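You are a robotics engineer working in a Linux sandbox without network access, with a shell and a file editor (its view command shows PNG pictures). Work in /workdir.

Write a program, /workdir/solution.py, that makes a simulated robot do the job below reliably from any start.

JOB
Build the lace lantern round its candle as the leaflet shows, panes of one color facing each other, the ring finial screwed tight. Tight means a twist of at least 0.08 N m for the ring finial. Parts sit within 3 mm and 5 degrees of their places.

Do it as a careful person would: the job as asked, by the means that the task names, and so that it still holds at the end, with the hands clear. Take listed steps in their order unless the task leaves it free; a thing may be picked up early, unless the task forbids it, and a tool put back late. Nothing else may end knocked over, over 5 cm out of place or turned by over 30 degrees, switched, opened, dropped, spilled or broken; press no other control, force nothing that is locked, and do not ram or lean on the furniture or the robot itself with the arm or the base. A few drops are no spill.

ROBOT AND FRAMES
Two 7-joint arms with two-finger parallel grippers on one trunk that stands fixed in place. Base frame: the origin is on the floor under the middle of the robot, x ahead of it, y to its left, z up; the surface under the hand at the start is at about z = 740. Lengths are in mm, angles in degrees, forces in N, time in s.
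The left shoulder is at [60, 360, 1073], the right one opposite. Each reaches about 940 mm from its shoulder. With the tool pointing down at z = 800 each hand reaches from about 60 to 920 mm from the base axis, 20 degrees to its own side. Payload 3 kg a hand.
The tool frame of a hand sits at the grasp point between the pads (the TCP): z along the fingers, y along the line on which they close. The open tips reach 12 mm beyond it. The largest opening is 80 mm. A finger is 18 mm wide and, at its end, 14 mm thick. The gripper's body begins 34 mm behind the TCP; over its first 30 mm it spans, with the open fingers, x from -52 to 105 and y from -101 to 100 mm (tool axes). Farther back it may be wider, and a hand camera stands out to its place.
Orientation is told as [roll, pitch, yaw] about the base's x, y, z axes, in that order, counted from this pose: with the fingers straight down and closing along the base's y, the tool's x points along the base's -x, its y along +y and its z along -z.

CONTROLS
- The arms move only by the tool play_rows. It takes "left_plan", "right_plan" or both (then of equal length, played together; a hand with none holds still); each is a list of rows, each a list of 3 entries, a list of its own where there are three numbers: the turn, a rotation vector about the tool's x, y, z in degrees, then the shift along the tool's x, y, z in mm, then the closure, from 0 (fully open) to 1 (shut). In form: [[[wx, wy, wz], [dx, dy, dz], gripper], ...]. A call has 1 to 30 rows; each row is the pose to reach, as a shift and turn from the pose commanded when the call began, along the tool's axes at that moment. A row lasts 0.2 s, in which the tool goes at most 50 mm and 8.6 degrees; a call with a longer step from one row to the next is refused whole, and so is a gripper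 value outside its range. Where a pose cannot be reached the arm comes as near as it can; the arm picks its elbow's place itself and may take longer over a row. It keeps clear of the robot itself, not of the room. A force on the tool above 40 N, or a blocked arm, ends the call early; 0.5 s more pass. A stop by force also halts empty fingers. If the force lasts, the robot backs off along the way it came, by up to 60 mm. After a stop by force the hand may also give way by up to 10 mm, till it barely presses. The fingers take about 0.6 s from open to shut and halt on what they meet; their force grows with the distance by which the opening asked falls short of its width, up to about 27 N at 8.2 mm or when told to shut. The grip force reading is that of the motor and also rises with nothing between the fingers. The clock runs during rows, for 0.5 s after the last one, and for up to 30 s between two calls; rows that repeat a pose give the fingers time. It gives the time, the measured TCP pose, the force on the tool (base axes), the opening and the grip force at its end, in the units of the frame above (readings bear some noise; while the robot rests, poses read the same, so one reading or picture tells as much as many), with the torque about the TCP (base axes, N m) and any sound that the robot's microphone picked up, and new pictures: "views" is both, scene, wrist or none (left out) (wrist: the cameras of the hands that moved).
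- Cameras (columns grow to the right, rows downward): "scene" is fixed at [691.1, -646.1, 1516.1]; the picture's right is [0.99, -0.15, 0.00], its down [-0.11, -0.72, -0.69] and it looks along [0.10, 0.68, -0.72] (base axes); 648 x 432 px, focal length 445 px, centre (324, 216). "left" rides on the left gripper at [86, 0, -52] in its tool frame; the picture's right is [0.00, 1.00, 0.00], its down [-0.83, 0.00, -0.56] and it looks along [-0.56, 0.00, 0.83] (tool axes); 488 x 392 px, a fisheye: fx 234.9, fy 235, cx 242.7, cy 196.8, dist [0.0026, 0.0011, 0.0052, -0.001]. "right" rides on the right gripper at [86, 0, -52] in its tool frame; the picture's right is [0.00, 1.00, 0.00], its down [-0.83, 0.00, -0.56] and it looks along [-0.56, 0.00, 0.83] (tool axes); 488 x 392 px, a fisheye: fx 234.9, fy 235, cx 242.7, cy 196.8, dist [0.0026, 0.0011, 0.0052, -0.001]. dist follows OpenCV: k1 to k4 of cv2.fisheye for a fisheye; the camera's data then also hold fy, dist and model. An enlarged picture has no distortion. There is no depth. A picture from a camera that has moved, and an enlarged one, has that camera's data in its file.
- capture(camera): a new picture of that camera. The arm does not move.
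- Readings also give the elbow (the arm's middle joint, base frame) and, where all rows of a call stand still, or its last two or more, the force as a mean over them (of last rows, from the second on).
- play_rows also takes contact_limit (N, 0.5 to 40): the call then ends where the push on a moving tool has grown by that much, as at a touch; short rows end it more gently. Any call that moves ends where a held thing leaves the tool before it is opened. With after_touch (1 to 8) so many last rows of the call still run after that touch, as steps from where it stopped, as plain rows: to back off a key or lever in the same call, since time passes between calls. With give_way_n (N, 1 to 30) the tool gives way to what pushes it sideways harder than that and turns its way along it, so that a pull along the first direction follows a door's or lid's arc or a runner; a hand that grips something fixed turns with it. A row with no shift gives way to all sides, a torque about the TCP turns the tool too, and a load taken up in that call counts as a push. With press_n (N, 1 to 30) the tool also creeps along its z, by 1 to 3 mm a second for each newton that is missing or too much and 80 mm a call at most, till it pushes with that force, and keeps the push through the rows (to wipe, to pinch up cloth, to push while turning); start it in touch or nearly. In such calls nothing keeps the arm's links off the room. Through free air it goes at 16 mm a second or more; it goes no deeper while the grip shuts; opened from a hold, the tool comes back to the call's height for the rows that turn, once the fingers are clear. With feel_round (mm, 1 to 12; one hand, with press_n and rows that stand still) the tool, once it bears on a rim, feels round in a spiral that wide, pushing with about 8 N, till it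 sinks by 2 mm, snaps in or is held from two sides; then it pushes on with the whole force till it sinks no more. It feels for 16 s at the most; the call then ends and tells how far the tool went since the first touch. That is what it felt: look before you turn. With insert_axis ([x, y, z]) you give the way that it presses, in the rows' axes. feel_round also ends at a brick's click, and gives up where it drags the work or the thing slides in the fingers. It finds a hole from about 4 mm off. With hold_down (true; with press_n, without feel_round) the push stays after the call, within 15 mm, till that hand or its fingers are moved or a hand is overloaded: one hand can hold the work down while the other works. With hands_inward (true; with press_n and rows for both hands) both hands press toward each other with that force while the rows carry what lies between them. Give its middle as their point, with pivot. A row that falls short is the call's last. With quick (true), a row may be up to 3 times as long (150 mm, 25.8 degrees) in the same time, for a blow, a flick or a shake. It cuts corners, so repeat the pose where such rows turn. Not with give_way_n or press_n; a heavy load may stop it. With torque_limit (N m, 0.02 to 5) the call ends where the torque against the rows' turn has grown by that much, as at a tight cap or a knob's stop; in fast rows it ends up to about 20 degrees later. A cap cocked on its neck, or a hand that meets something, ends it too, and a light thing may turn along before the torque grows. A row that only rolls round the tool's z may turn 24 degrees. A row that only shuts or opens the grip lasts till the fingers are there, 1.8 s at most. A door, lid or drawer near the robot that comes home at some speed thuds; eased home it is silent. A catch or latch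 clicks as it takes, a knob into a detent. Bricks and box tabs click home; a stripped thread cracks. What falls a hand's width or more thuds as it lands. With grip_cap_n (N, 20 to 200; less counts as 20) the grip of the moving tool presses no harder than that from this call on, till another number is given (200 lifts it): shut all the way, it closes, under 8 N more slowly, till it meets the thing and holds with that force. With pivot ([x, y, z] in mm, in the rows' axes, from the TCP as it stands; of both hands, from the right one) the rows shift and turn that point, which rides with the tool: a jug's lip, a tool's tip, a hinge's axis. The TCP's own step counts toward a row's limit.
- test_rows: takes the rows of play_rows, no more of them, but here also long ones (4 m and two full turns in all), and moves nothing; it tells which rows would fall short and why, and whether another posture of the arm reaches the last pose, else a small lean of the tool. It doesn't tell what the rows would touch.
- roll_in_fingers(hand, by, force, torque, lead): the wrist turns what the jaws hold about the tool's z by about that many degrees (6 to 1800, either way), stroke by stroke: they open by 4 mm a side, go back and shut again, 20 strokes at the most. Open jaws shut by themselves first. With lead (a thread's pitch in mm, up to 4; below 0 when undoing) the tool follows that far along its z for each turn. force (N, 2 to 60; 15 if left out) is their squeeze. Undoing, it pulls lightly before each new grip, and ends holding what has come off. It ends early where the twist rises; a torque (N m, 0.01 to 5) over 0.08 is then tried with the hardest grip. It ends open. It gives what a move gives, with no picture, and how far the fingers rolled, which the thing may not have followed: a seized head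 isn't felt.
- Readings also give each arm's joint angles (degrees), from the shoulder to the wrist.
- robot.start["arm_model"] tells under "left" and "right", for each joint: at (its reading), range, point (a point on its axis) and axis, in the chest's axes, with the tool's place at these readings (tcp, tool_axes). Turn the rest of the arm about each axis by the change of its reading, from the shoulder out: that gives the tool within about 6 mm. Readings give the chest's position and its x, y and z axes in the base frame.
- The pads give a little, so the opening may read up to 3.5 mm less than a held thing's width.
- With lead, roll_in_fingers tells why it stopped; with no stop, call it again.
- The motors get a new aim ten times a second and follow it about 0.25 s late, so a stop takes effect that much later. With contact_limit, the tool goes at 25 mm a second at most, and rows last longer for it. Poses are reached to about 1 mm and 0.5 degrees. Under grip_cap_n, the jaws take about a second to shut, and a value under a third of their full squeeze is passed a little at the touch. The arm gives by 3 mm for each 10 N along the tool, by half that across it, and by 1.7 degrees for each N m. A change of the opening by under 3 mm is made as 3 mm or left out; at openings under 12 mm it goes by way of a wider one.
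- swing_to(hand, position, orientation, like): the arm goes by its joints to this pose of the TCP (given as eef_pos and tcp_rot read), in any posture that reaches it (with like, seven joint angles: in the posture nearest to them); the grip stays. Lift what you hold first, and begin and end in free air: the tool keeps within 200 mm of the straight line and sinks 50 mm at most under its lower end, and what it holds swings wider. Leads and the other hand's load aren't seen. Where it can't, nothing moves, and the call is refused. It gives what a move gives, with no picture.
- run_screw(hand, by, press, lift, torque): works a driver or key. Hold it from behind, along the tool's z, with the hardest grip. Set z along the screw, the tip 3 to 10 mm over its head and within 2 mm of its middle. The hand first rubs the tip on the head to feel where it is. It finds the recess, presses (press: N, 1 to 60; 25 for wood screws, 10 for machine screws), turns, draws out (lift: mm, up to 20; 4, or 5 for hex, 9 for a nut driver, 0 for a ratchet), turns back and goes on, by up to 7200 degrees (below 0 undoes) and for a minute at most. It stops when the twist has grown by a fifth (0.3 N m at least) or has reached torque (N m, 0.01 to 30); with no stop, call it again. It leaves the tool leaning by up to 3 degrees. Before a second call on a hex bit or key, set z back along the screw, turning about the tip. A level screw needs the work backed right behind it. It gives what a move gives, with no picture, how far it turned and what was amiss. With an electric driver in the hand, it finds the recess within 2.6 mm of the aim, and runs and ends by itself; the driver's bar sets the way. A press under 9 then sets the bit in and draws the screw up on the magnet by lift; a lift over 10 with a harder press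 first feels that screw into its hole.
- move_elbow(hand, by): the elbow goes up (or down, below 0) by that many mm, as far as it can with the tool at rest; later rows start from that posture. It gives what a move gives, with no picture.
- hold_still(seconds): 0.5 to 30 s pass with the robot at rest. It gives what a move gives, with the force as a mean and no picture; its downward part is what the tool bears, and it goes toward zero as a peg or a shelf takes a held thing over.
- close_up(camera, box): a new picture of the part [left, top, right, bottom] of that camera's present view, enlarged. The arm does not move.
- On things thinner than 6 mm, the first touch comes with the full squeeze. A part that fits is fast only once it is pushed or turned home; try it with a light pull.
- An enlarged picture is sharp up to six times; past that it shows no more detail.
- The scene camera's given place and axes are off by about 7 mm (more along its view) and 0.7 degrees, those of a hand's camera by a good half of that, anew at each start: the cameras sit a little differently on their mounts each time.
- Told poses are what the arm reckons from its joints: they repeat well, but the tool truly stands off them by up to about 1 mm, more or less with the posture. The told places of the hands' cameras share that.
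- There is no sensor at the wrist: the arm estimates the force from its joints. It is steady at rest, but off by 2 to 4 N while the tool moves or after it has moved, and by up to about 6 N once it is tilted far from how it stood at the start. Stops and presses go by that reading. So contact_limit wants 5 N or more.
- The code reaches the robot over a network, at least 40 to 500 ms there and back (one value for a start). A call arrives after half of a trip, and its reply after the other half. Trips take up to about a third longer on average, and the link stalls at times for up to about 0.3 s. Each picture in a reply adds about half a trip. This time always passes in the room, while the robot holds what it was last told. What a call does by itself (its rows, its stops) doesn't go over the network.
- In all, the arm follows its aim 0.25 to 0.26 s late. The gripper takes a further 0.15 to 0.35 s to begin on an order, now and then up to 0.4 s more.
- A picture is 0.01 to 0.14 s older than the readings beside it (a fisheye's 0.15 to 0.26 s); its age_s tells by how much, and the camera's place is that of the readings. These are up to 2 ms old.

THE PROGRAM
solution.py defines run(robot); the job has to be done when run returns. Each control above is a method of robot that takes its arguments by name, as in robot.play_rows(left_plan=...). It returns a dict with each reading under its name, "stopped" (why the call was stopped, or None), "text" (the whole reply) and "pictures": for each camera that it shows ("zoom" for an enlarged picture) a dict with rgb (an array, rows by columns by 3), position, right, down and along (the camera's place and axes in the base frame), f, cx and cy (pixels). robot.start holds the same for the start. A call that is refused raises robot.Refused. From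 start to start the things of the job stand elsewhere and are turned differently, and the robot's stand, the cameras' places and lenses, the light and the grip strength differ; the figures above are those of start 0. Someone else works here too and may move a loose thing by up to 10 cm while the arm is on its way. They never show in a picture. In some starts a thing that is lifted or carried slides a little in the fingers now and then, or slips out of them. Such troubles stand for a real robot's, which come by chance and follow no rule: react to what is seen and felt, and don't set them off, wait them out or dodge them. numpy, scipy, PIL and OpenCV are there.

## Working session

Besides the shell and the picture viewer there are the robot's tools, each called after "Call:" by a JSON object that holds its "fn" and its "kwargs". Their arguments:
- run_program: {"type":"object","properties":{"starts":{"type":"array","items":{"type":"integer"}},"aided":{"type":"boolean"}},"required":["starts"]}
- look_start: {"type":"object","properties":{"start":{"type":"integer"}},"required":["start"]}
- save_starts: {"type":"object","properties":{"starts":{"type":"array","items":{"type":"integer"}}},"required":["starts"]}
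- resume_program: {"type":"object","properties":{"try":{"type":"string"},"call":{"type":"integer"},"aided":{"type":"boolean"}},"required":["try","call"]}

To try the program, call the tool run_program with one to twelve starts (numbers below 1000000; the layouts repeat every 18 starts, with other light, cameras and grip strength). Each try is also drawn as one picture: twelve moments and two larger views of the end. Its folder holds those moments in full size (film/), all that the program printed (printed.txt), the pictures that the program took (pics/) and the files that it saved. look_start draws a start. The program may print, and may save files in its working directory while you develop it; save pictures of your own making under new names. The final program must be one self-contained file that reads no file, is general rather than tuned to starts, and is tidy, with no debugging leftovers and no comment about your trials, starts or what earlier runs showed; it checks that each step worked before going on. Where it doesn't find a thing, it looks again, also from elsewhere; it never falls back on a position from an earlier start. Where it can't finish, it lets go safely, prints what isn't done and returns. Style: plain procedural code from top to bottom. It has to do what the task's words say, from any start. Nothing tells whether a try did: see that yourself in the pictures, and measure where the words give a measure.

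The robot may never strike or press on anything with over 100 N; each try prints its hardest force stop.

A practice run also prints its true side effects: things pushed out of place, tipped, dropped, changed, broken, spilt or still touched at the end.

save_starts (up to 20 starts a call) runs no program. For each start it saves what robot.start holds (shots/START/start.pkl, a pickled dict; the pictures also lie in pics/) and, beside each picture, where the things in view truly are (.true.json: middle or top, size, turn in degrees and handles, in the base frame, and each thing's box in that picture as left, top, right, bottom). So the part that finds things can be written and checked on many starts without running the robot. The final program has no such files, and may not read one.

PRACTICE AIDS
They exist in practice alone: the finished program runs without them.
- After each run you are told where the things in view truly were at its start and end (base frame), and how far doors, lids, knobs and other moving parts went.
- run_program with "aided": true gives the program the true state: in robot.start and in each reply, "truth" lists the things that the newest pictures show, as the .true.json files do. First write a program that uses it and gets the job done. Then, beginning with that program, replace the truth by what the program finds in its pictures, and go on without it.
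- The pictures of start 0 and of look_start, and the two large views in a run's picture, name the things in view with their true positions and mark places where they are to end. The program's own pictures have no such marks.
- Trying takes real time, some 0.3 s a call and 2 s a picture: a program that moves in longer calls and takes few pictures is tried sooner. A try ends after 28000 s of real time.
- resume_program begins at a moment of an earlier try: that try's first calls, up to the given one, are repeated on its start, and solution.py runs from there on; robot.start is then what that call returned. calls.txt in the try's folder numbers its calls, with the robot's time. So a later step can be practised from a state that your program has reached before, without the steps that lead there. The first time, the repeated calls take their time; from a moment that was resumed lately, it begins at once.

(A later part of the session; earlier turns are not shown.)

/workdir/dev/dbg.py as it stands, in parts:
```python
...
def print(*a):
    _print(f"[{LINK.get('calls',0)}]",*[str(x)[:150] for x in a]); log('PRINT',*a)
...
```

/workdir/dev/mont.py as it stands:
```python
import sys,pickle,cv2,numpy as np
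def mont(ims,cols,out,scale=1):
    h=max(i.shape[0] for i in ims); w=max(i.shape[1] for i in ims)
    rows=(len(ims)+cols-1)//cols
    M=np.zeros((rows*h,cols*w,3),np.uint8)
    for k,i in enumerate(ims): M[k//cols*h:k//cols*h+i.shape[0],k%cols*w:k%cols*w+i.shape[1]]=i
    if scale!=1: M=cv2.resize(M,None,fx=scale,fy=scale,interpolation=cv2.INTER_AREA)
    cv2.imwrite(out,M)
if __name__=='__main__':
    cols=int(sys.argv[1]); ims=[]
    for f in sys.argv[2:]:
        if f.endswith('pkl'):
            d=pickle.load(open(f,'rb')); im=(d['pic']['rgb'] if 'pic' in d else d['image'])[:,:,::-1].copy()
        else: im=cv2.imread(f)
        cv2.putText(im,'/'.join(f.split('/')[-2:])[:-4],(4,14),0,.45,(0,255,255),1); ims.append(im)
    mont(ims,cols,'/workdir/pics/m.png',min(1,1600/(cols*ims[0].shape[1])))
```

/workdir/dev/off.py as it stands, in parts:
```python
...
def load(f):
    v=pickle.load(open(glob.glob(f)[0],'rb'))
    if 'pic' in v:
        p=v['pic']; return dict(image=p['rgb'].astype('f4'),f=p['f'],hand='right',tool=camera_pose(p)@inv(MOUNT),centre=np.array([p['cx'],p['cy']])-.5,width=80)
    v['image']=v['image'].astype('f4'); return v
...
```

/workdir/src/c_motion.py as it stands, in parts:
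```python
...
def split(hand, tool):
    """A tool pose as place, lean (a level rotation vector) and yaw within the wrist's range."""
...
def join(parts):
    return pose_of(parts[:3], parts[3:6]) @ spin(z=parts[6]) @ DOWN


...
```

```bash
cd /workdir; cat src/e_plan.py
```

```text
# ---------------------------------------------------------------- planning

ORDER = ("plinth", "socket", "candle", "post", "teal", "pink", "frame", "roof", "finial")
MOVABLE = {"frame": 90, "roof": 70, "socket": 40, "candle": 40, "finial": 15}      # with the bother of moving each
LEEWAY = {"least": 5.0}                # the least room and reach that a planned move must have to spare
STEEP = 50                             # the lean up to which a part is taken by its top

BODY = [((-34, 34), (-101, 101), (-105, -34)), ((-54, -34), (-55, 55), (-105, -38)),
        ((34, 108), (-28, 28), (-100, -38)), ((-58, 58), (-58, 58), (-250, -105))]
HAND = bulk(*[block(*box) for box in BODY])


def skin(box, step):
    points = block(*[np.linspace(low, high, int((high - low) / step) + 2) for low, high in box])
    return points[((points == points.min(0)) | (points == points.max(0))).any(1)]


BODY_POINTS = np.vstack([skin(box, step) for box, step in zip(BODY, (14, 14, 14, 28))])
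FINGER_POINTS = np.r_[skin(((-8.5, 8.5), (0, 14), (-5, 11.5)), 8), block((-10, 0, 10), [21], [-12]),
                      block((-10, 0, 10), (14, 27), (-20, -30))]
BALL = np.vstack([disc(np.cos(a), np.sin(a), int(14 * np.cos(a)) + 1) for a in np.radians([-90, -65, -40, -15, 20])])


def clearance(points, obstacles, least=30.0):
    for solid, pose in obstacles:
        own = carry(inv(pose), points)
        own = own[((own > solid["corners"].min(0) - least) & (own < solid["corners"].max(0) + least)).all(1)]
        for faces in solid["faces"] if len(own) else []:
            least = min(least, (own @ faces[:, :3].T + faces[:, 3]).max(1).min())
    return least


def wrist_of(hand, tool):
    """Where the wrist's axes meet while the forearm points at the shoulder."""
    axis = tool[:3, 2]
    toward = shoulder(hand) - tool[:3, 3]
    return tool[:3, 3] - 207 * axis + 88 * unit(toward - axis * (toward @ axis))


def fingers_at(tool, opening):
    finger = FINGER_POINTS + [0, opening / 2, 0]
    return carry(tool, np.r_[finger, finger * [1, -1, 1]])


def room(hand, tool, opening, obstacles):
    """The free room round forearm and hand; the fingers, whose shape is known best, are granted 4 mm more."""
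    fingers, body = fingers_at(tool, opening), carry(tool, BODY_POINTS)
    free = clearance(fingers, obstacles)
    if min(free, fingers[:, 2].min() - TABLE) < 0.9:
        return 0.0
    wrist = wrist_of(hand, tool)
    back = unit(shoulder(hand) - wrist)
    inward = unit(np.cross(back, tool[:3, 2])) * SIDE[hand]
    arm = (wrist + np.array([0 * back, 65 * inward, 90 * back + 60 * inward]))[:, None] + 72 * BALL
    return min(free + 4, clearance(np.r_[body, np.vstack(arm)], obstacles), body[:, 2].min() - TABLE)


def reach_left(hand, tool):
    return 719 - norm(shoulder(hand) - wrist_of(hand, tool))


def twist(hand, tool):
    """How far the wrist is turned from the middle of its range."""
    return split(hand, tool)[6] - bearing(hand, tool[:3, 3]) + 45 * SIDE[hand]


def spare(hand, tool):
    """What is left of the arm's reach in mm, or of its wrist's turn in half degrees."""
    return min(reach_left(hand, tool), 2 * (158 - abs(twist(hand, tool))))


def raised(pose, height):
    return move(z=height) @ pose


def burden(hand, tool, lift, opening, obstacles, limit=np.inf):
    """How awkward it is to come straight down to this pose from lift higher; infinite where it can't be done."""
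    reach = min(spare(hand, tool), spare(hand, raised(tool, lift)))
    cost = lean_of(tool @ DOWN) / 8 + max(0, 35 - reach) / 4
    if reach < LEEWAY["least"] - 1 or cost > limit:
        return np.inf
    free = min(room(hand, raised(tool, height), opening, obstacles) for height in np.linspace(0, lift, 4))
    return cost + max(0, 14 - free) / 2 if free >= LEEWAY["least"] else np.inf


GRIPS = {                              # width gripped, opening to come with, pads' middle on the part, yaw step, leans
    "plinth": (34.5, 47, (0, 41.75, 14.5), 90, (0, 12)),
    "socket": (48, 62, (0, 0, 26), 20, (0, 10, 20, 30)),
    "candle": (36.6, 52, (0, 0, 38), 20, (0, 10, 20, 30)),
    "post": (18, 32, (0, 0, 122), 90, (0, 8, 16, 24)),
    "teal": (73, 80, (0, 0, 101), 180, (0, 6, 12, 18, 24)),
    "pink": (73, 80, (0, 0, 101), 180, (0, 6, 12, 18, 24)),
    "frame": (30, 43, (0, 42, 9), 90, (0, 10)),
    "roof": (24, 38, (0, 0, 46), 90, (0, 10)),
    "finial": (5.6, 24, (0, 0, 31), 180, (0,))}
SIDE_GRIPS = {                         # for a part that lies: width, opening, places along it, TCP's heights over them
    "socket": (48, 62, [8], [0]),
    "candle": (36.6, 52, [12], [0]),
    "post": (18, 34, (75, 55, 35, 95, 115), [6]),
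    "teal": (73, 80, (60, 40, 20, 85), (6, 10.5)),
    "pink": (73, 80, (60, 40, 20, 85), (6, 10.5)),
    "finial": (19.6, 36, [2.5], [0])}


def tipped(pads, tip, side, lean):
    """The tool pose that brings the pads to this pose, tipped about their x, turned, and leant about their y."""
    return pads @ spin(x=tip) @ spin(z=side) @ spin(y=lean) @ DOWN @ move(z=-6)


def top_grasps(name, step=None, leans=None):
    """The grasps by which a part can be set in its seat: tool pose on the part, width and opening."""
    size, opening, point, usual_step, usual_leans = GRIPS[kind(name)]
    leans = leans or usual_leans
    return [(tipped(spin(z=yaw) @ move(*point), 0, side, lean), size, opening)
            for yaw in range(0, 360, step or usual_step) for side in ((0, 180) if point[1] else (0,))
            for lean in sorted({*leans, *np.negative(leans)})]


def off_table(tool, height):
    """A tool pose raised till the fingertips are at least so high over the table."""
    return raised(tool, max(0, TABLE + height - carry(tool, FINGER_POINTS)[:, 2].min()))


def side_grasps(name, pose, side):
    """The grasps from above across a part that lies; with side 0 the camera is at its foot."""
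    if kind(name) not in SIDE_GRIPS:
        return []
    size, opening, places, heights = SIDE_GRIPS[kind(name)]
    steep = inv(pose) @ spin(z=heading_of(pose) + side)
    if kind(name) in SLENDER:
        period = shape(name)["period"]
        steep = spin(z=(np.degrees(np.arctan2(steep[0, 1], steep[1, 1])) + period / 2) % period - period / 2) @ steep
    steep[:3, 3] = 0
    grasps = [inv(pose) @ off_table(pose @ move(z=along) @ steep @ spin(y=lean) @ DOWN @ move(z=-height), 1)
              for along, height, lean in itertools.product(places, heights, (0, -12, 12, -24, 24, -36, 36))]
    body = skin(bounds(name).T, 15)
    return [(grasp, size, opening) for grasp in grasps if clearance(body, [(HAND, grasp)]) > 4]


def end_grasps(pose):
    """The grasps from above on a lying finial, between the foot of its hub and the top of its ring."""
    grasps = []
    for side, lean in itertools.product((90, -90), (0, -12, 12, -24, 24)):
        tool = spin(z=heading_of(pose) + side) @ spin(y=lean) @ DOWN @ move(5 * np.sign(lean), 0, -11.5)
        grasps.append((inv(pose) @ off_table(move(*carry(pose, 21.3 * UP)[:2]) @ tool, 1), 42.5, 54))
    return grasps


def takers(name, held):
    """The grasps by which the other hand can take a part by its top while one hand holds it so."""
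    return [(grasp, size, opening) for grasp, size, opening in top_grasps(name, leans=[0])
            if (name == "finial" or abs((held @ grasp)[1, 1]) > 0.98) and (held @ grasp)[2, 2] > -0.8
            and clearance(carry(held @ grasp, np.r_[BODY_POINTS, FINGER_POINTS]), [(HAND, np.eye(4))]) > 6
            and (grasp[2, 3] - inv(held)[2, 3] > 35 or kind(name) not in SLENDER)]


def usual_grasps(name, pose=None):
    """The grasps from which a part gets to its seat, at once or by way of the other hand."""
    pose = WORLD[name] if pose is None else pose
    if lean_of(pose) > STEEP:
        return [choice for choice in side_grasps(name, pose, 0) if takers(name, inv(choice[0]))]
    offsets = (0, 5, -5) if lean_of(pose) > 8 else [0]
    return [(grasp @ move(x), size, opening) for x in offsets for grasp, size, opening in top_grasps(name)]


def other_grasps(name):
    """Awkward grasps that will do to move a part from a tight or far spot."""
    pose = WORLD[name]
    if lean_of(pose) > 12:
        return side_grasps(name, pose, 0) + side_grasps(name, pose, 180) + end_grasps(pose) * (name == "finial")
    if name == "socket":
        return top_grasps(name, 5, range(20, 57, 4)) + [
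            (tipped(spin(z=yaw) @ move(0, 22.2, 25), -tip, side, lean), 5.6, 22)
            for yaw, tip, side, lean in itertools.product(range(0, 360, 8), range(12, 31, 3), (0, 180), (0, -12, 12))]
    if name == "candle":
        return top_grasps(name, 5, range(20, 57, 4)) + [
            (tipped(spin(z=yaw) @ move(z=38), tip, 0, lean), 36.6, 56)
            for yaw, tip, lean in itertools.product(range(0, 360, 10), (-24, -12, 12, 24), range(-44, 45, 11))]
    return []


def squared(grasp, size):
    """What becomes of a grasp from above once the pads have turned a thin wall square to themselves."""
    tip = np.degrees(np.arcsin(grasp[2, 1])) if grasp[2, 2] < -0.7 and size < 10 else 0
    return grasp @ move(z=6) @ spin(x=tip) @ move(z=-6)


def upright(name):
    return lean_of(WORLD[name]) <= STEEP


def lift_for(name):
    """How far above its grasp, or above where it is let go, the hand must be able to go straight up."""
    return {"post": 90, "teal": 115, "pink": 115}.get(kind(name), 50)


def best_goal(hand, name, grasp, opening, goals, limit=np.inf):
    """Of the poses that a held part may go to, the one that suits its grasp best, and at what cost."""
    best, obstacles = (limit, None), things(name)
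    for goal in goals:
        tool = raised(goal @ grasp, 2 * (lean_of(goal) > STEEP))
        turning = abs(twist(hand, tool)) / 200
        cost = turning + burden(hand, tool, lift_for(name), opening, obstacles, best[0] - turning)
        if cost < best[0]:
            best = cost, goal
    return best


def plan(name, goals=None, grasps=None):
    """The easiest way to take a part and bring it to one of the goals: hand, grasp, width, opening and goal."""
    pose, obstacles, best, least = WORLD[name], things(name), None, np.inf
    grasps = sorted(usual_grasps(name) if grasps is None else grasps, key=lambda grasp: lean_of(pose @ grasp[0] @ DOWN))
    for (grasp, size, opening), hand in itertools.product(grasps, HANDS):
        cost = max(0, -SIDE[hand] * pose[1, 3]) / 100
        cost += 2 * sum((name, hand) == tried[:2] and norm((grasp - tried[2])[:3, :3]) < 0.3 for tried in TRIED)
        cost += burden(hand, pose @ grasp, lift_for(name), opening, obstacles, least - cost)
        more, goal = 0, None
        if goals and cost < least:
            more, goal = best_goal(hand, name, squared(grasp, size), opening, goals, least - cost)
        if cost + more < least and (goal is not None or not goals):
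            if clearance(fingers_at(pose @ grasp, size), things(name, "poststand", "panestand")) > 3:
                best, least = (hand, grasp, size, opening, goal), cost + more
    return best


def meeting(giver):
    """Where a hand can offer its part so that the other takes it by the top: pose, grasp, width and opening."""
    (name, held), options = HELD[giver], []
    for grasp, size, opening in takers(name, held):
        between = held @ grasp
        down, across = unit(between[:3, 2] + UP), unit(between[:3, 2] - UP) * SIDE[giver]
        turned = np.eye(4)
        turned[:3, :3] = np.cross(across, -down), across, -down
        for azimuth in (0, 20, -20):
            tool = move(560, 0, 1020) @ spin(z=azimuth) @ turned
            cost = max(abs(twist(giver, tool)), abs(twist(OTHER[giver], tool @ between))) + abs(azimuth)
            options.append((cost, tool, grasp, size, opening))
    if not options:
        raise Trouble("the %s leaves no room for the other hand" % name)
    return min(options, key=lambda option: option[0])[1:]


def ground_gap(cells, outline, obstacles):
    """For each cell, how far an outline laid on it stays from the obstacles, seen from above."""
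    least = np.full(len(cells), 999.0)
    for solid, pose in obstacles:
        other = carry(pose, solid["corners"])[:, :2]
        sides = ConvexHull((other[:, None] - outline[None, :, :2]).reshape(-1, 2)).equations
        least = np.minimum(least, (cells[:, :2] @ sides[:, :2].T + sides[:, 2]).max(1))
    return least


def lantern_site(fixed):
    """The best pose for the plinth where both arms reach all of the lantern; the fixed things can't make way."""
    cells, best, least = grid((560, -180), (790, 181), 8), None, np.inf
    stretch = np.max([norm(cells[:, :2] - shoulder(hand)[:2], axis=1) for hand in HANDS], axis=0)
    for yaw in range(0, 90, 6):
        outline = corners("plinth", spin(z=yaw))
        cost = np.maximum(stretch, 725) + np.maximum(0, stretch - 750) * 2 + np.maximum(0, stretch - 775) * 5
        cost[(stretch > 815) | (on_mat(cells[:, None] + outline).min(1) < 8)] = np.inf
        for name in set(WORLD) - {"plinth"}:
            free = ground_gap(cells, outline, [(shape(name), WORLD[name])])
            shifting = np.inf if name in fixed else MOVABLE.get(name, np.inf)
            cost += np.where(free < 9, shifting, np.maximum(0, 25 - free) * (name != "finial"))
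        if cost.min() < least:
            best, least = move(*cells[cost.argmin()]) @ spin(z=yaw), cost.min()
    if best is None:
        raise Trouble("there is no room for the lantern")
    return best


def parking_places(name, keep_off):
    """Free poses on the mat for a part, the nearest first; it goes there lying unless it stands now and can do so."""
    rest, period = spin(z=heading_of(WORLD[name])) @ lying(name), 360
    if upright(name) and kind(name) not in SLENDER:
        rest, period = spin(z=yaw_of(WORLD[name])), shape(name)["period"]
    cells, places = grid((540, -560), (880, 561), 20), []
    for yaw in range(0, period or 1, 30):
        outline = corners(name, spin(z=yaw) @ rest)
        free = ground_gap(cells, outline, things(name) + keep_off)
        cost = norm(cells[:, :2] - WORLD[name][:2, 3], axis=1) + 5 * np.maximum(0, 35 - free)
        cost[(free < 14) | (on_mat(cells[:, None] + outline).min(1) < 8)] = np.inf
        places += [(cost[k], move(*cells[k]) @ spin(z=yaw) @ rest) for k in np.argsort(cost)[:25] if cost[k] < np.inf]
    return [pose for _, pose in sorted(places, key=lambda place: place[0])]


def in_the_way(name, site):
    return ground_gap(np.zeros((1, 3)), corners(name, WORLD[name]), [(MODELS["plinth"], site)])[0] < 8


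def handy(name, pose, site, limit=7.0):
    """Whether a part at this pose can be taken with ease in its turn, with the lantern standing at the site."""
    gone = [other for other in WORLD if kind(other) in ORDER[:ORDER.index(kind(name))] and kind(name) not in SLENDER]
    obstacles = things(name, "plinth", "lantern", *gone) + [(MODELS["tower"], site)]
    return any(burden(hand, pose @ grasp, lift_for(name), opening, obstacles, limit) < limit
               for grasp, _, opening in usual_grasps(name, pose) for hand in HANDS)


def drag_targets(name, site):
    """Level shifts that would bring a fallen part to a free spot without running into anything, the best first."""
    pose, obstacles, found = WORLD[name], things(name), []
    body = carry(pose, skin(bounds(name).T, 8))
    flat = move(*middle_of(name, pose)[:2], TABLE) @ spin(z=heading_of(pose)) @ lying(name)
    steep = kind(name) != "post" and abs(pose[2, 0]) < 0.75
    for heading, length in itertools.product(range(0, 360, 15), [50] if steep else (50, 90, 130, 180)):
        shift = spin(z=heading)[:3, 0] * length
        target = move(*shift) @ flat
        outline = corners(name, target)
        if on_mat(outline).min() < 25 or steep and abs(unit(shift) @ unit(pose[:3, 0] * [1, 1, 0])) < 0.9:
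            continue
        if all(clearance(body + shift * s, [thing]) > min(6, clearance(body, [thing]) - 1.5)
               for thing in obstacles for s in np.linspace(0, 1, length // 12)[1:]):
            free = ground_gap(np.zeros((1, 3)), outline, obstacles)[0]
            stretch = min(norm((target[:3, 3] - shoulder(hand))[:2]) for hand in HANDS)
            cost = length + max(stretch, 650) + 5 * max(0, 25 - free) + 300 * (not handy(name, target, site))
            found.append((cost, shift))
    return [shift for _, shift in sorted(found, key=lambda item: item[0])]


def fingertips_on(hand, spot, leans):
    """The poses in which a hand's shut fingertips stand just over a spot, leaning away from the shoulder."""
    tools = [move(*spot) @ spin(z=bearing(hand, spot)) @ spin(y=-lean) @ spin(z=yaw) @ DOWN @ move(z=-12)
             for lean, yaw in itertools.product(leans, span(150, 30))]
    return [raised(tool, spot[2] + 2 - fingers_at(tool, 0)[:, 2].min()) for tool in tools]


def strokes(name, hand, shift):
    """The ways to draw a fallen part along, from behind or laid on its top: tool pose, stroke and whether on top."""
    points, leans = corners(name, WORLD[name]), (0, 12, 24, 36)
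    if points[:, 2].max() < TABLE + 30:
        cells = np.r_[points.mean(0)[:2], TABLE] - np.arange(20, 130, 2)[:, None] * unit(shift)
        spot = cells[ground_gap(cells, disc(21, 0), [(shape(name), WORLD[name])]) > 0][0]
        inward = unit(shift) @ unit(shoulder(hand) - spot) > 0.5
        for tool in fingertips_on(hand, spot, leans if inward else [0]):
            yield tool, shift + 9 * unit(shift), False
    top = np.average(points, axis=0, weights=np.exp(points[:, 2] / 20))
    for spot in (top, *(0.4 * top + 0.6 * points[np.argsort(points[:, 2])[-4:]])):
        for tool in fingertips_on(hand, np.r_[spot[:2], points[:, 2].max()], leans):
            yield tool, shift + 20 * unit(shift), True


def plan_drag(name, site):
    """How shut fingertips can draw a fallen part out: hand, tool pose, stroke and whether on top; or None."""
    obstacles, hands = things(name), sorted(HANDS, key=lambda hand: -SIDE[hand] * WORLD[name][1, 3])
    for shift, hand in itertools.product(drag_targets(name, site)[:15], hands):
        for tool, stroke, on_top in strokes(name, hand, shift):
            if all(burden(hand, move(*stroke * s) @ tool, 50, 0, obstacles, 12) < 12 for s in (1, 0, 0.5, 0.25, 0.75)):
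                return hand, tool, stroke, on_top
    return None


def alike(name, poses):
    """All the poses in which a part looks and fits as it does in these."""
    return [pose @ spin(z=yaw) for pose in poses
            for yaw in range(0, 360, 20 if name == "finial" and lean_of(pose) < 20 else shape(name)["period"] or 20)]
```

```bash
cd /workdir; cat > /tmp/tl.py <<'EOF'
import sys,json,glob,numpy as np,re
run=sys.argv[1]; a,b=int(sys.argv[2]),int(sys.argv[3])
calls=[l.split() for l in open(f'/workdir/runs/{run}/calls.txt')]
n=0
pics=sorted(glob.glob(f'/workdir/runs/{run}/pics/*_zoom.json'))
k=0; out=[]; other=[]
for c in calls:
    if c[3]=='close_up':
        d=json.load(open(pics[k])); k+=1
        if a<=int(c[0])<=b:
            p=np.array(d['position']); al=np.array(d['along'])
            out.append(f"{' '.join(other)} | {c[0]} {float(c[1]):.0f}s #{pics[k-1].split('/')[-1][:-10]} {p.round().astype(int).tolist()} f{d['f']:.0f}")
        other=[]
    else: other.append(c[3][0])
print('\n'.join(out))
EOF
python3 /tmp/tl.py 047_start120 100 330; ls runs/047_start120/pics | sed -n 5,14p
```

```text
p p p p p p p | 106 222s #1013 [564, 191, 1188] f1115
 | 107 222s #1014 [567, -229, 1190] f1634
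 | 108 223s #1015 [567, -229, 1190] f1634
 | 109 223s #1016 [564, 191, 1188] f1246
 | 110 224s #1017 [564, 191, 1188] f1322
 | 111 224s #1018 [564, 191, 1188] f1414
 | 112 225s #1019 [568, -229, 1190] f1616
 | 113 225s #101 [892, -23, 909] f742
 | 114 226s #1020 [568, -229, 1190] f1652
 | 115 226s #1021 [568, -229, 1190] f1573
 | 116 226s #1022 [568, -229, 1190] f1239
 | 117 227s #1023 [568, -229, 1190] f1107
 | 118 228s #1024 [564, 191, 1188] f1759
 | 119 228s #1025 [564, 191, 1188] f990
 | 120 228s #1028 [526, 330, 1189] f293
p p | 123 233s #1029 [526, -60, 1189] f289
 | 124 234s #1030 [526, -60, 1189] f1446
 | 125 234s #1031 [526, -60, 1189] f1446
 | 126 234s #1032 [526, -60, 1189] f1174
 | 127 235s #1033 [526, -60, 1189] f1229
 | 128 236s #1034 [526, -60, 1189] f1325
p p | 131 242s #1037 [617, 40, 1189] f293
 | 132 242s #1038 [617, -400, 1189] f289
 | 133 243s #1039 [617, -400, 1189] f1407
 | 134 243s #103 [893, -24, 886] f850
 | 135 244s #1040 [617, -400, 1189] f1407
 | 136 244s #1041 [617, 40, 1189] f1416
p p | 139 257s #1042 [617, 40, 1189] f1467
p | 141 260s #1044 [617, 40, 1189] f1538
p | 143 263s #1047 [759, 341, 1042] f555
p p | 146 274s #1049 [726, 128, 1042] f611
p | 148 277s #1051 [750, 243, 1042] f611
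p | 150 280s #1053 [538, 336, 1041] f351
p p | 153 288s #1055 [410, 115, 1042] f480
p | 155 292s #1057 [499, 226, 1042] f406
p | 157 294s #1059 [570, 200, 1042] f351
p | 159 305s #1061 [439, -19, 1042] f480
p | 161 308s #1063 [530, 91, 1042] f406
p | 163 311s #1065 [759, 342, 1042] f558
p p | 166 321s #1067 [726, 131, 1043] f613
p | 168 324s #1069 [749, 245, 1042] f614
p | 170 327s #1071 [538, 335, 1041] f351
p p | 173 336s #1073 [410, 115, 1041] f480
p | 175 339s #1075 [498, 227, 1042] f406
p | 177 342s #1077 [570, 200, 1042] f351
p | 179 354s #1079 [441, -20, 1043] f480
p | 181 357s #1081 [530, 91, 1041] f406
p | 183 360s #1083 [758, 340, 1042] f555
p p | 186 371s #1086 [725, 130, 1042] f611
p | 188 374s #1088 [749, 242, 1042] f611
p | 190 376s #1090 [538, 336, 1042] f351
p p | 193 386s #1092 [408, 116, 1042] f480
p | 195 389s #1094 [498, 227, 1042] f406
p | 197 392s #1096 [570, 200, 1042] f351
p | 199 403s #1098 [440, -20, 1042] f480
p | 201 406s #1100 [529, 91, 1042] f406
p | 203 409s #1102 [760, 340, 1042] f555
p p | 206 420s #1104 [725, 129, 1042] f611
p | 208 423s #1106 [750, 243, 1043] f611
p | 210 426s #1108 [538, 334, 1041] f351
p p | 213 435s #110 [689, 45, 904] f358
p | 215 438s #1110 [408, 116, 1042] f480
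p | 217 441s #1112 [499, 226, 1042] f406
p | 219 451s #1114 [570, 201, 1042] f351
p | 221 453s #1116 [440, -20, 1042] f480
p p p p p | 227 464s #1118 [530, 91, 1042] f406
p | 229 466s #1122 [884, -202, 990] f580
p | 231 468s #1127 [566, 190, 1190] f293
p p p p p p | 238 478s #1128 [567, -230, 1190] f289
p p p p p p p p | 247 537s #1129 [566, 190, 1190] f1126
 | 248 538s #112 [689, 45, 884] f294
 | 249 538s #1130 [567, -230, 1190] f1637
 | 250 539s #1131 [567, -230, 1190] f1634
p p | 253 544s #1132 [566, 190, 1190] f1244
 | 254 544s #1133 [566, 190, 1190] f1310
 | 255 544s #1134 [566, 190, 1190] f1416
 | 256 545s #1135 [567, -230, 1190] f1616
p p | 259 551s #1136 [567, -230, 1190] f1652
 | 260 552s #1137 [567, -230, 1190] f1579
 | 261 552s #1138 [567, -230, 1190] f1251
 | 262 553s #1139 [567, -230, 1190] f1111
p p | 265 565s #1140 [566, 190, 1190] f1759
p | 267 568s #1141 [566, 190, 1190] f994
p | 269 571s #1145 [526, 331, 1188] f293
p | 271 578s #1146 [526, -60, 1188] f289
p | 273 581s #1147 [526, -60, 1188] f1458
p | 275 584s #1148 [526, -60, 1188] f1446
p | 277 589s #1149 [526, -60, 1188] f1174
p | 279 592s #1150 [526, -60, 1188] f1220
p | 281 595s #1151 [526, -60, 1188] f1324
p p p | 285 612s #1154 [618, 40, 1187] f293
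p p p p p | 291 628s #1155 [617, -400, 1190] f289
 | 292 628s #1156 [617, -400, 1190] f1409
 | 293 629s #1157 [617, -400, 1190] f1409
 | 294 629s #1158 [618, 40, 1188] f1416
 | 295 630s #1159 [618, 40, 1187] f1535
 | 296 630s #1162 [755, 310, 1042] f586
 | 297 631s #1164 [715, 101, 1044] f667
 | 298 631s #1166 [743, 214, 1042] f657
 | 299 632s #1168 [756, 339, 1042] f508
 | 300 632s #1170 [723, 129, 1042] f550
 | 301 633s #1172 [752, 243, 1042] f555
 | 302 634s #1174 [540, 334, 1041] f351
 | 303 634s #1176 [410, 116, 1043] f480
 | 304 635s #1178 [500, 226, 1042] f406
 | 305 635s #1180 [756, 310, 1043] f586
 | 306 636s #1182 [716, 101, 1042] f667
 | 307 636s #1184 [744, 213, 1041] f657
p p | 310 641s #1186 [757, 340, 1043] f508
 | 311 642s #1188 [724, 130, 1042] f550
 | 312 642s #1190 [752, 242, 1042] f555
 | 313 643s #1192 [539, 335, 1043] f351
 | 314 643s #1194 [410, 115, 1041] f480
 | 315 644s #1196 [500, 225, 1042] f406
 | 316 644s #1199 [757, 310, 1043] f588
p p | 319 650s #1201 [714, 104, 1041] f670
 | 320 651s #1203 [744, 215, 1042] f659
 | 321 651s #120 [690, 45, 910] f377
 | 322 652s #1212 [566, 189, 1189] f293
 | 323 652s #1213 [565, -231, 1188] f289
 | 324 653s #1214 [565, -231, 1188] f1643
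 | 325 653s #1215 [565, -231, 1188] f1640
p p | 328 666s #1218 [526, 330, 1188] f293
p | 330 669s #1219 [526, -61, 1189] f289
000_scene.json
000_scene.png
001_zoom.json
001_zoom.png
002_zoom.json
002_zoom.png
003_zoom.json
003_zoom.png
004_zoom.json
004_zoom.png
```

```bash
cd /workdir; sed -i "s|pics=sorted(glob.glob(f'/workdir/runs/{run}/pics/\*_zoom.json'))|pics=sorted(glob.glob(f'/workdir/runs/{run}/pics/*_zoom.json'),key=lambda f:int(f.split('/')[-1].split('_')[0]))|" /tmp/tl.py; python3 /tmp/tl.py 047_start120 60 300 | awk 'NR<=6 || $1!="|"'
```

```text
p p p p | 62 135s #078 [820, 276, 850] f1121
p | 64 138s #080 [753, 152, 862] f342
p | 66 140s #082 [753, 151, 838] f336
p p p p p | 72 150s #089 [605, 158, 834] f249
p p p p | 77 157s #095 [605, 158, 863] f338
p p p | 81 173s #101 [892, -23, 909] f742
p | 83 175s #103 [893, -24, 886] f850
p p p p p | 89 187s #110 [689, 45, 904] f358
p | 91 189s #112 [689, 45, 884] f294
p p p p p p | 98 199s #120 [690, 45, 910] f377
p p p p p p p | 106 222s #130 [567, 189, 1189] f293
p p | 123 233s #148 [527, 330, 1189] f293
p p | 131 242s #156 [616, 40, 1188] f293
p p | 139 257s #166 [759, 309, 1043] f702
p | 141 260s #168 [719, 110, 1041] f789
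p | 143 263s #170 [746, 216, 1042] f768
p p | 146 274s #174 [734, -163, 1042] f518
p | 148 277s #176 [738, -348, 1042] f474
p | 150 280s #178 [750, -249, 1042] f500
p p | 153 288s #181 [553, 286, 1041] f351
p | 155 292s #184 [424, 68, 1042] f480
p | 157 294s #186 [514, 178, 1042] f406
p | 159 305s #189 [760, 308, 1042] f706
p | 161 308s #191 [722, 110, 1043] f792
p | 163 311s #193 [746, 218, 1042] f772
p p | 166 321s #196 [733, -163, 1042] f518
p | 168 324s #199 [740, -348, 1043] f474
p | 170 327s #201 [749, -249, 1042] f500
p p | 173 336s #204 [554, 287, 1043] f351
p | 175 339s #207 [425, 67, 1042] f480
p | 177 342s #209 [512, 178, 1042] f406
p | 179 354s #211 [760, 310, 1042] f706
p | 181 357s #214 [719, 110, 1043] f792
p | 183 360s #216 [748, 218, 1042] f772
p p | 186 371s #219 [732, -163, 1042] f518
p | 188 374s #221 [739, -349, 1042] f474
p | 190 376s #224 [750, -249, 1042] f500
p p | 193 386s #227 [553, 287, 1041] f351
p | 195 389s #229 [424, 67, 1041] f480
p | 197 392s #231 [514, 177, 1042] f406
p | 199 403s #234 [759, 310, 1042] f716
p | 201 406s #236 [719, 113, 1042] f804
p | 203 409s #238 [747, 218, 1042] f783
p p | 206 420s #241 [734, -163, 1042] f518
p | 208 423s #243 [738, -348, 1041] f474
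p | 210 426s #246 [750, -249, 1042] f500
p p | 213 435s #249 [554, 288, 1043] f351
p | 215 438s #251 [425, 67, 1042] f480
p | 217 441s #253 [513, 178, 1042] f406
p | 219 451s #256 [800, 383, 888] f734
p | 221 453s #258 [802, 383, 862] f878
p p p p p | 227 464s #264 [620, 152, 898] f390
p | 229 466s #266 [618, 155, 876] f663
p | 231 468s #268 [619, 156, 876] f668
p p p p p p | 238 478s #276 [619, 155, 892] f456
p p p p p p p p | 247 537s #286 [566, 189, 1190] f293
p p | 253 544s #293 [526, 330, 1189] f293
p p | 259 551s #299 [618, 41, 1188] f293
p p | 265 565s #305 [758, 341, 1042] f560
p | 267 568s #307 [727, 128, 1043] f617
p | 269 571s #310 [749, 243, 1042] f616
p | 271 578s #312 [539, 338, 1042] f351
p | 273 581s #314 [409, 118, 1043] f480
p | 275 584s #316 [499, 228, 1041] f406
p | 277 589s #318 [563, 211, 1043] f351
p | 279 592s #320 [433, -10, 1041] f480
p | 281 595s #322 [521, 101, 1042] f406
p p p | 285 612s #327 [913, -190, 968] f485
p p p p p | 291 628s #333 [566, 191, 1189] f293
```

```bash
cd /workdir; python3 /tmp/tl.py 047_start120 104 138; P=runs/047_start120/pics; python3 dev/mont.py 4 $P/130_zoom.png $P/14[0-9]_zoom.png $P/15[0-4]_zoom.png
```

```text
p p p p p p p | 106 222s #130 [567, 189, 1189] f293
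 | 107 222s #131 [567, -230, 1189] f289
 | 108 223s #132 [567, 189, 1189] f1134
 | 109 223s #133 [567, 189, 1189] f989
 | 110 224s #134 [567, -230, 1189] f1107
 | 111 224s #135 [567, 189, 1189] f1759
 | 112 225s #136 [567, 189, 1189] f1655
 | 113 225s #137 [567, 189, 1189] f1164
 | 114 226s #138 [567, 189, 1189] f1244
 | 115 226s #139 [567, 189, 1189] f1331
 | 116 226s #140 [567, 189, 1189] f1400
 | 117 227s #141 [567, -230, 1189] f1613
 | 118 228s #142 [567, -230, 1189] f1652
 | 119 228s #143 [567, -230, 1189] f1573
 | 120 228s #144 [567, -230, 1189] f1696
p p | 123 233s #148 [527, 330, 1189] f293
 | 124 234s #149 [526, -60, 1188] f289
 | 125 234s #150 [526, -60, 1188] f1128
 | 126 234s #151 [526, -60, 1188] f1183
 | 127 235s #152 [526, -60, 1188] f1241
 | 128 236s #153 [526, -60, 1188] f1322
p p | 131 242s #156 [616, 40, 1188] f293
 | 132 242s #157 [616, -400, 1189] f289
 | 133 243s #158 [616, 40, 1189] f1345
 | 134 243s #159 [616, 40, 1189] f1418
 | 135 244s #161 [616, 40, 1189] f1474
 | 136 244s #162 [616, 40, 1189] f1512
```

View /workdir/pics/m.png

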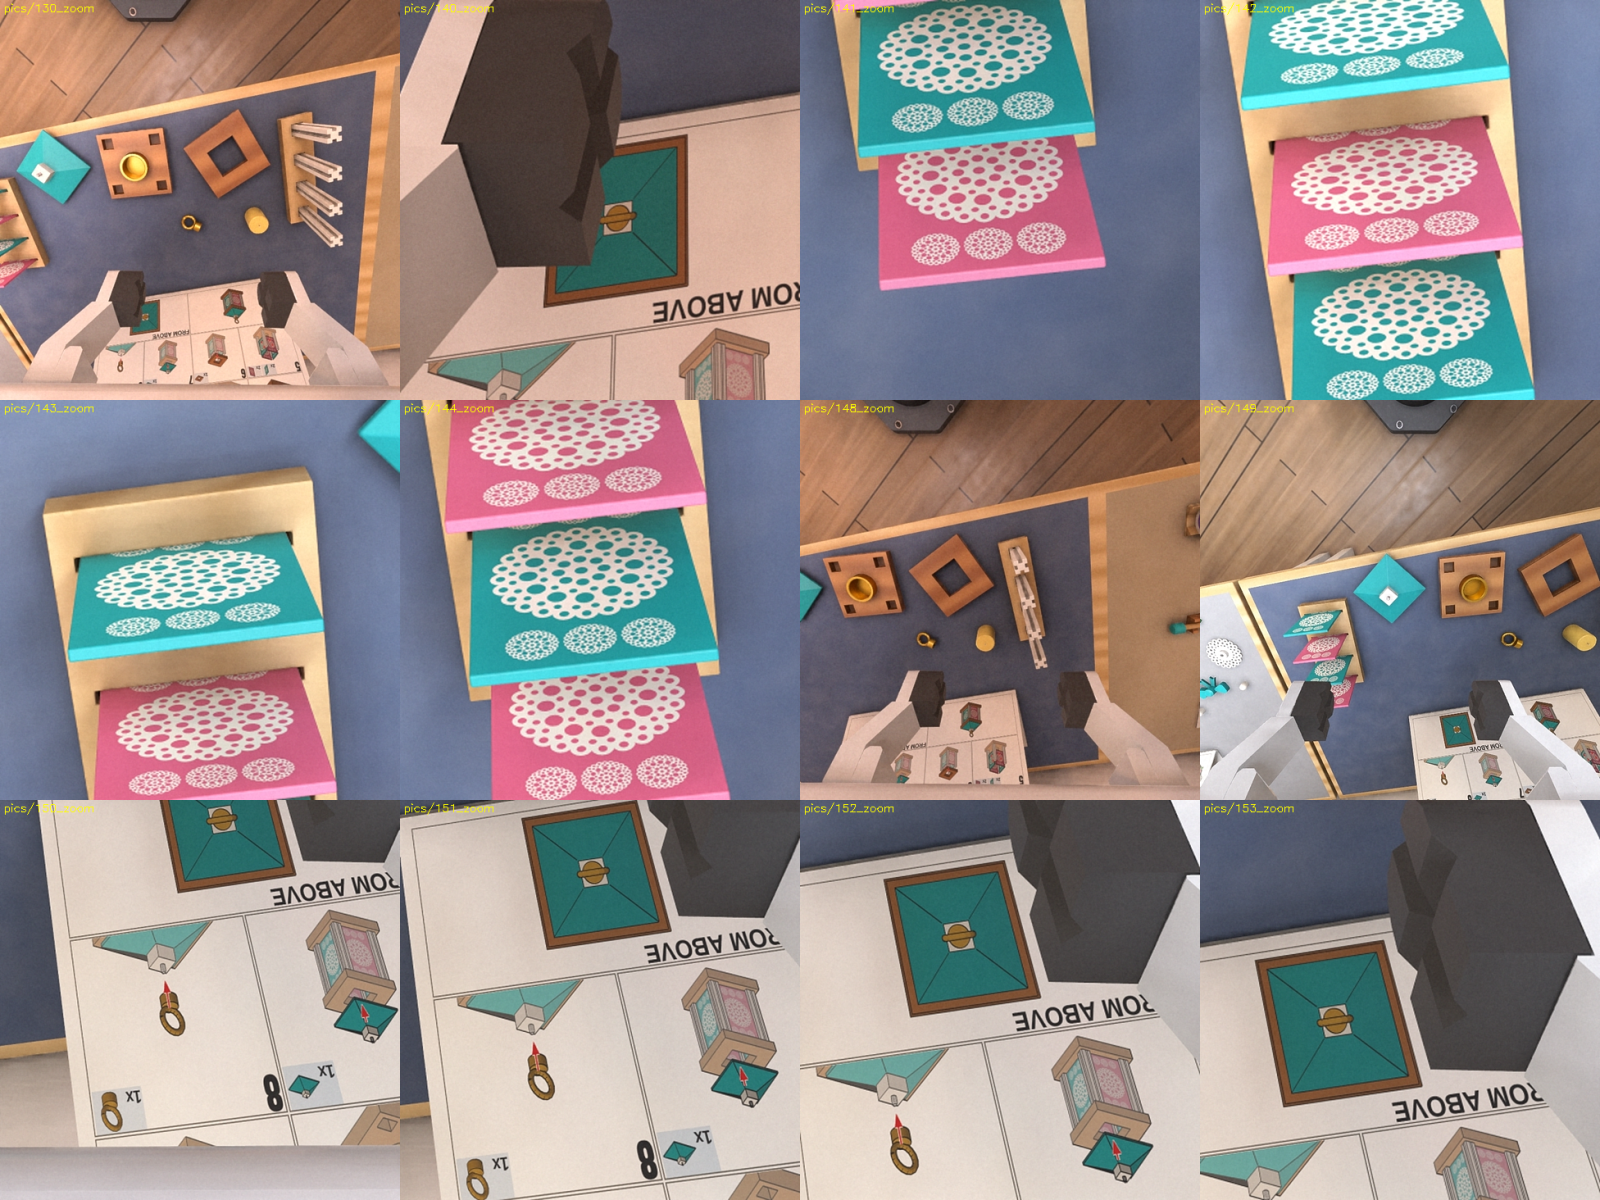

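```bash
cd /workdir; python3 /tmp/tl.py 047_start120 1 60; cat src/b_models.py | sed -n 60,180p; cat dev/off.py
```

```text
 | 1 0s #001 [372, 259, 1109] f745
 | 2 1s #002 [372, 259, 1109] f745
 | 3 2s #003 [318, -601, 1078] f745
 | 4 2s #004 [318, -601, 1078] f745
p p | 7 9s #008 [567, 191, 1189] f293
 | 8 9s #009 [565, -230, 1189] f289
 | 9 12s #010 [565, -230, 1189] f992
 | 10 14s #011 [567, 191, 1189] f989
 | 11 15s #012 [565, -230, 1189] f1111
 | 12 32s #014 [565, -230, 1189] f792
 | 13 33s #016 [565, -230, 1189] f800
 | 14 33s #017 [565, -230, 1189] f808
 | 15 34s #018 [565, -230, 1189] f809
 | 16 36s #019 [565, -230, 1189] f820
 | 17 37s #020 [565, -230, 1189] f1458
 | 18 39s #021 [565, -230, 1189] f1156
p p | 21 44s #025 [526, 330, 1189] f293
 | 22 44s #026 [526, -60, 1188] f289
 | 23 58s #028 [526, -60, 1188] f838
 | 24 59s #030 [526, 330, 1189] f798
 | 25 60s #031 [526, -60, 1188] f934
 | 26 60s #032 [526, 330, 1189] f893
 | 27 61s #033 [526, -60, 1188] f1111
p p | 30 67s #037 [616, 40, 1189] f293
 | 31 68s #038 [618, -400, 1190] f289
 | 32 79s #039 [616, 40, 1189] f821
 | 33 80s #041 [616, 40, 1189] f826
 | 34 80s #042 [616, 40, 1189] f939
 | 35 81s #043 [618, -400, 1190] f853
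 | 36 82s #044 [616, 40, 1189] f1302
p p | 39 87s #048 [606, 97, 1019] f624
 | 40 88s #049 [606, 97, 1019] f811
 | 41 88s #050 [606, 97, 1019] f862
p p | 44 98s #054 [604, 17, 1020] f615
 | 45 98s #055 [604, 17, 1020] f757
 | 46 99s #057 [604, 17, 1020] f761
p p | 49 113s #061 [529, -31, 854] f961
p | 51 115s #064 [530, -32, 832] f1387
p p p p p | 57 128s #072 [819, 278, 826] f1134

def bulk(*solids):
    return model([np.zeros((0, 7))], list(solids))


QUARTERS = [spin(z=90 * k) for k in range(4)]
POCKETS = oblong(42, 42, 20)
SLOTS = (-78, -26, 26, 78)


def plinth_model():
    return model([cage(59, 59, 0, 20), circle(24.5, 20)] + [loop(oblong(9.3, 9.3, 20, x, y)) for x, y, _ in POCKETS],
                 [block((-59, 59), (-59, 59), (0, 20))], period=90, colour="brown",
                 spots=np.r_[oblong(54, 20, 20), oblong(20, 54, 20), disc(34, 20, 8), oblong(54, 54, 20)])


def socket_model():
    return model([circle(24, 30), circle(20.4, 30), circle(24, 0), flanks(24, 0, 30)], [drum(24, 0, 30)],
                 period=0, colour="gold", spots=np.r_[disc(21, 30, 8), disc(10, 30, 4)])


def candle_model():
    return model([circle(16.8, 48), circle(18.3, 46.1), circle(18.3, 0.3), flanks(18.35, 0, 46)],
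                 [np.r_[drum(18.3, 0, 46.1), disc(16.8, 48)]],
                 period=0, colour="yellow", spots=np.r_[disc(13, 48, 8), disc(8, 20, 4)])


def post_model():
    notch = np.array([[9, -9], [9, -2.7], [5, -2.7], [5, 2.7], [9, 2.7]])
    section = np.vstack([carry(quarter, np.c_[notch, np.zeros(5)]) for quarter in QUARTERS])
    lips = section[abs(section).max(1) > 8]
    return model([loop(section, 1.5), loop(section + 136 * UP, 1.5), rungs(lips, lips + 136 * UP, 6)],
                 [block((-9, 9), (-9, 9), (0, 136))], period=90, colour="white",
                 spots=np.r_[oblong(5.5, 5.5, 136), oblong(2, 2, 136), oblong(5, 5, 110), oblong(5, 5, 80)])


def pane_model(colour):
    return model([cage(2, 36.5, 0, 109)], [block((-2, 2), (-36.5, 36.5), (0, 109))], period=180, colour=colour,
                 spots=np.r_[block([0], np.linspace(-33, 33, 7), [107]), block([0], (-33, 33), (95, 80))])


def frame_model():
    bars = [carry(quarter, block((27, 57), (-57, 57), (0, 18))) for quarter in QUARTERS]
    return model([cage(57, 57, 0, 18), cage(27, 27, 0, 18)], bars, period=90, colour="brown",
                 spots=np.r_[oblong(52, 20, 18), oblong(20, 52, 18), oblong(33, 33, 18), oblong(52, 52, 18)])


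def roof_model():
    eave, neck, top, half = 12.5, 36.7, 51.7, 12.0
    eaves, shoulders = oblong(50, 50, eave), oblong(half, half, neck)
    return model([loop(oblong(50, 50, 9)), loop(eaves), rungs(eaves, shoulders), cage(half, half, neck, top)],
                 [np.r_[oblong(50, 50, 9), eaves, shoulders], block((-half, half), (-half, half), (neck, top)),
                  block((-26.5, 26.5), (-26.5, 26.5), (0, 9)), drum(3, top, 61)],
                 period=90, colour="teal", spots=np.r_[oblong(44, 44, 15), oblong(44, 15, 15), oblong(15, 44, 15)])


def finial_model():
    hub, middle, bend, wire = 11.8, 26.7, 13.1, 2.7
    ring = move(z=middle) @ spin(x=90)
    rims = [placed(ring, circle(bend, 0, 28, side * wire)) for side in (1, -1)]
    rims += [line((0, -0.8, middle), (0, 0.8, middle), side * (bend + wire), 0.1) for side in (1, -1)]
    arcs = [carry(ring @ spin(z=30 * k) @ move(bend) @ spin(x=90), drum(wire - 0.3, -3.5, 3.5)) for k in range(12)]
    return model(rims + [circle(9.7, 0.5, 24), circle(9.9, hub, 24), flanks(9.9, 0.5, hub)], [drum(9.8, 0, hub)] + arcs,
                 period=180, colour="gold", spots=np.r_[carry(ring, disc(bend, 0, 10)), disc(5, 6, 4)])


def stand_model(length, breadth, height):
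    return model([cage(length / 2, breadth / 2, 0, height)],
                 [block((-length / 2, length / 2), (-breadth / 2, breadth / 2), (0, height))])


def rack_model(stand, part, foot, colour, spots):
    """A stand together with the four parts that it holds."""
    seats = [move(x, 0, foot) for x in SLOTS]
    return model([stand["edges"]] + [placed(seat, part["edges"][::2]) for seat in seats if colour == "white"],
                 stand["solids"] + [carry(seat, part["corners"]) for seat in seats], period=180, colour=colour,
                 spots=np.vstack([carry(seat, spots) for seat in seats]), seats=seats)


def finger_model(opening):
    """The borders between the black pads and the white fingers, and what of the hand hides things."""
    edges, solids = [], [block((-33, 33), (-101, 101), (-105, -33))]
    for side in (1, -1):
        pose = np.diag([1.0, side, 1, 1]) @ move(y=opening / 2)
        edges += [placed(pose, line((8.58, 9.49, 8), (8.75, 9.41, -5), step=0.7)),
                  placed(pose, line((7, 8.11, -5), (-7, 8.0, -5.06), step=0.7))]
        solids += [carry(pose, block((-9, 9), (0, 14), (-5, 12))),
                   carry(pose, np.r_[block((-9, 9), (8, 15), [-5]), block((-10.5, 10.5), (12, 27), (-20, -34))])]
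    return model(edges, solids)


MODELS = {"plinth": plinth_model(), "socket": socket_model(), "candle": candle_model(), "post": post_model(),
          "teal": pane_model("teal"), "pink": pane_model("pink"), "frame": frame_model(), "roof": roof_model(),
          "finial": finial_model(), "poststand": stand_model(200, 52, 22), "panestand": stand_model(196, 94, 20)}
MODELS["tower"] = bulk(block((-60, 60), (-60, 60), (0, 151)), np.r_[oblong(52, 52, 154), oblong(14, 14, 180)],
                       drum(18, 150, 202))
MODELS["postrack"] = rack_model(MODELS["poststand"], MODELS["post"], 6, "white", oblong(4, 4, 136))
MODELS["panerack"] = rack_model(MODELS["panestand"], MODELS["teal"], 5, "pane", block([0], (-32, 32), (80, 98)))


SLENDER = ("post", "teal", "pink")    # the parts that come in racks and are the same at both ends


def kind(name):
    return name.split()[0]


def shape(name):
    return MODELS[kind(name)]


def corners(name, pose):
    return carry(pose, shape(name)["corners"])


def bounds(name):
    return np.percentile(shape(name)["corners"], (0, 100), axis=0)


def middle_of(name, pose):
    return carry(pose, bounds(name).mean(0))
import sys,pickle,glob,time
sys.path.insert(0,'/workdir/dev')
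for _f in sorted(glob.glob('/workdir/src/*.py')): exec(compile(open(_f).read(),_f,'exec'))
from mont import mont
np.set_printoptions(precision=2,suppress=True,linewidth=200)
EYE.update(left=MOUNT,right=MOUNT)
def load(f):
    v=pickle.load(open(glob.glob(f)[0],'rb'))
    if 'pic' in v:
        p=v['pic']; return dict(image=p['rgb'].astype('f4'),f=p['f'],hand='right',tool=camera_pose(p)@inv(MOUNT),centre=np.array([p['cx'],p['cy']])-.5,width=80)
    v['image']=v['image'].astype('f4'); return v
def draw(v,items,k=1.5,text=None):
    im=cv2.resize(v['image'][:,:,::-1].astype('uint8'),None,fx=k,fy=k,interpolation=cv2.INTER_CUBIC)
    for solid,pose,others in items:
        r=sightings(v,solid,pose,others,.6)
        e=(r[:,:3]*r[:,3:6]).sum(1)-r[:,6]
        for u,ok in zip(project(v,r[:,:3]),(r[:,8]>0)&(abs(e)<2.5*r[:,7])):
            cv2.circle(im,tuple((((u+.5)*k-.5)*16).astype(int)),14,(0,255,0) if ok else (0,0,255),-1,cv2.LINE_AA,4)
    if text: cv2.putText(im,text,(4,14),0,.5,(0,255,255),1)
    return im
def tpose(t): return move(t['centre'][0],t['centre'][1],t['foot_top_z'][0])@spin(z=t['yaw'])
def show(p): return np.r_[p[:3,3],turn_of(p)]
def replay(views):
    global photo
    L=list(views)
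    def photo(hand,*a,**k):
        v=L.pop(0); AT[hand]=v['tool']; return v
def restore(st):
    for k in ('WORLD','HELD','SEATED','EYE','TINT','MAT','OPENING','BIAS'): globals()[k].clear(); globals()[k].update(st[k])
    GRIPPED.update(st.get('GRIPPED',{})); ROUTE.update(st.get('ROUTE',{}))
    if st['leaflet']: MODELS['leaflet']=st['leaflet']
    if SEATED:
        n=list(SEATED)[-1]; WORLD[n]=0; join_lantern(n,SEATED[n])
def pic(run,n):
    v=load(f'/workdir/runs/{run}*/v{n:03d}_*'); restore(v['state']); return v
def maskim(v,k=1):
    im=np.zeros(v['image'].shape,'u1')
    for n,c in (('mat',(120,60,30)),('white',(255,255,255)),('brown',(30,70,140)),('gold',(0,160,200)),('yellow',(0,255,255)),('teal',(200,200,0)),('pink',(180,80,255))): im[colours(v)[n]]=c
    return cv2.resize(im,None,fx=k,fy=k,interpolation=0)
```

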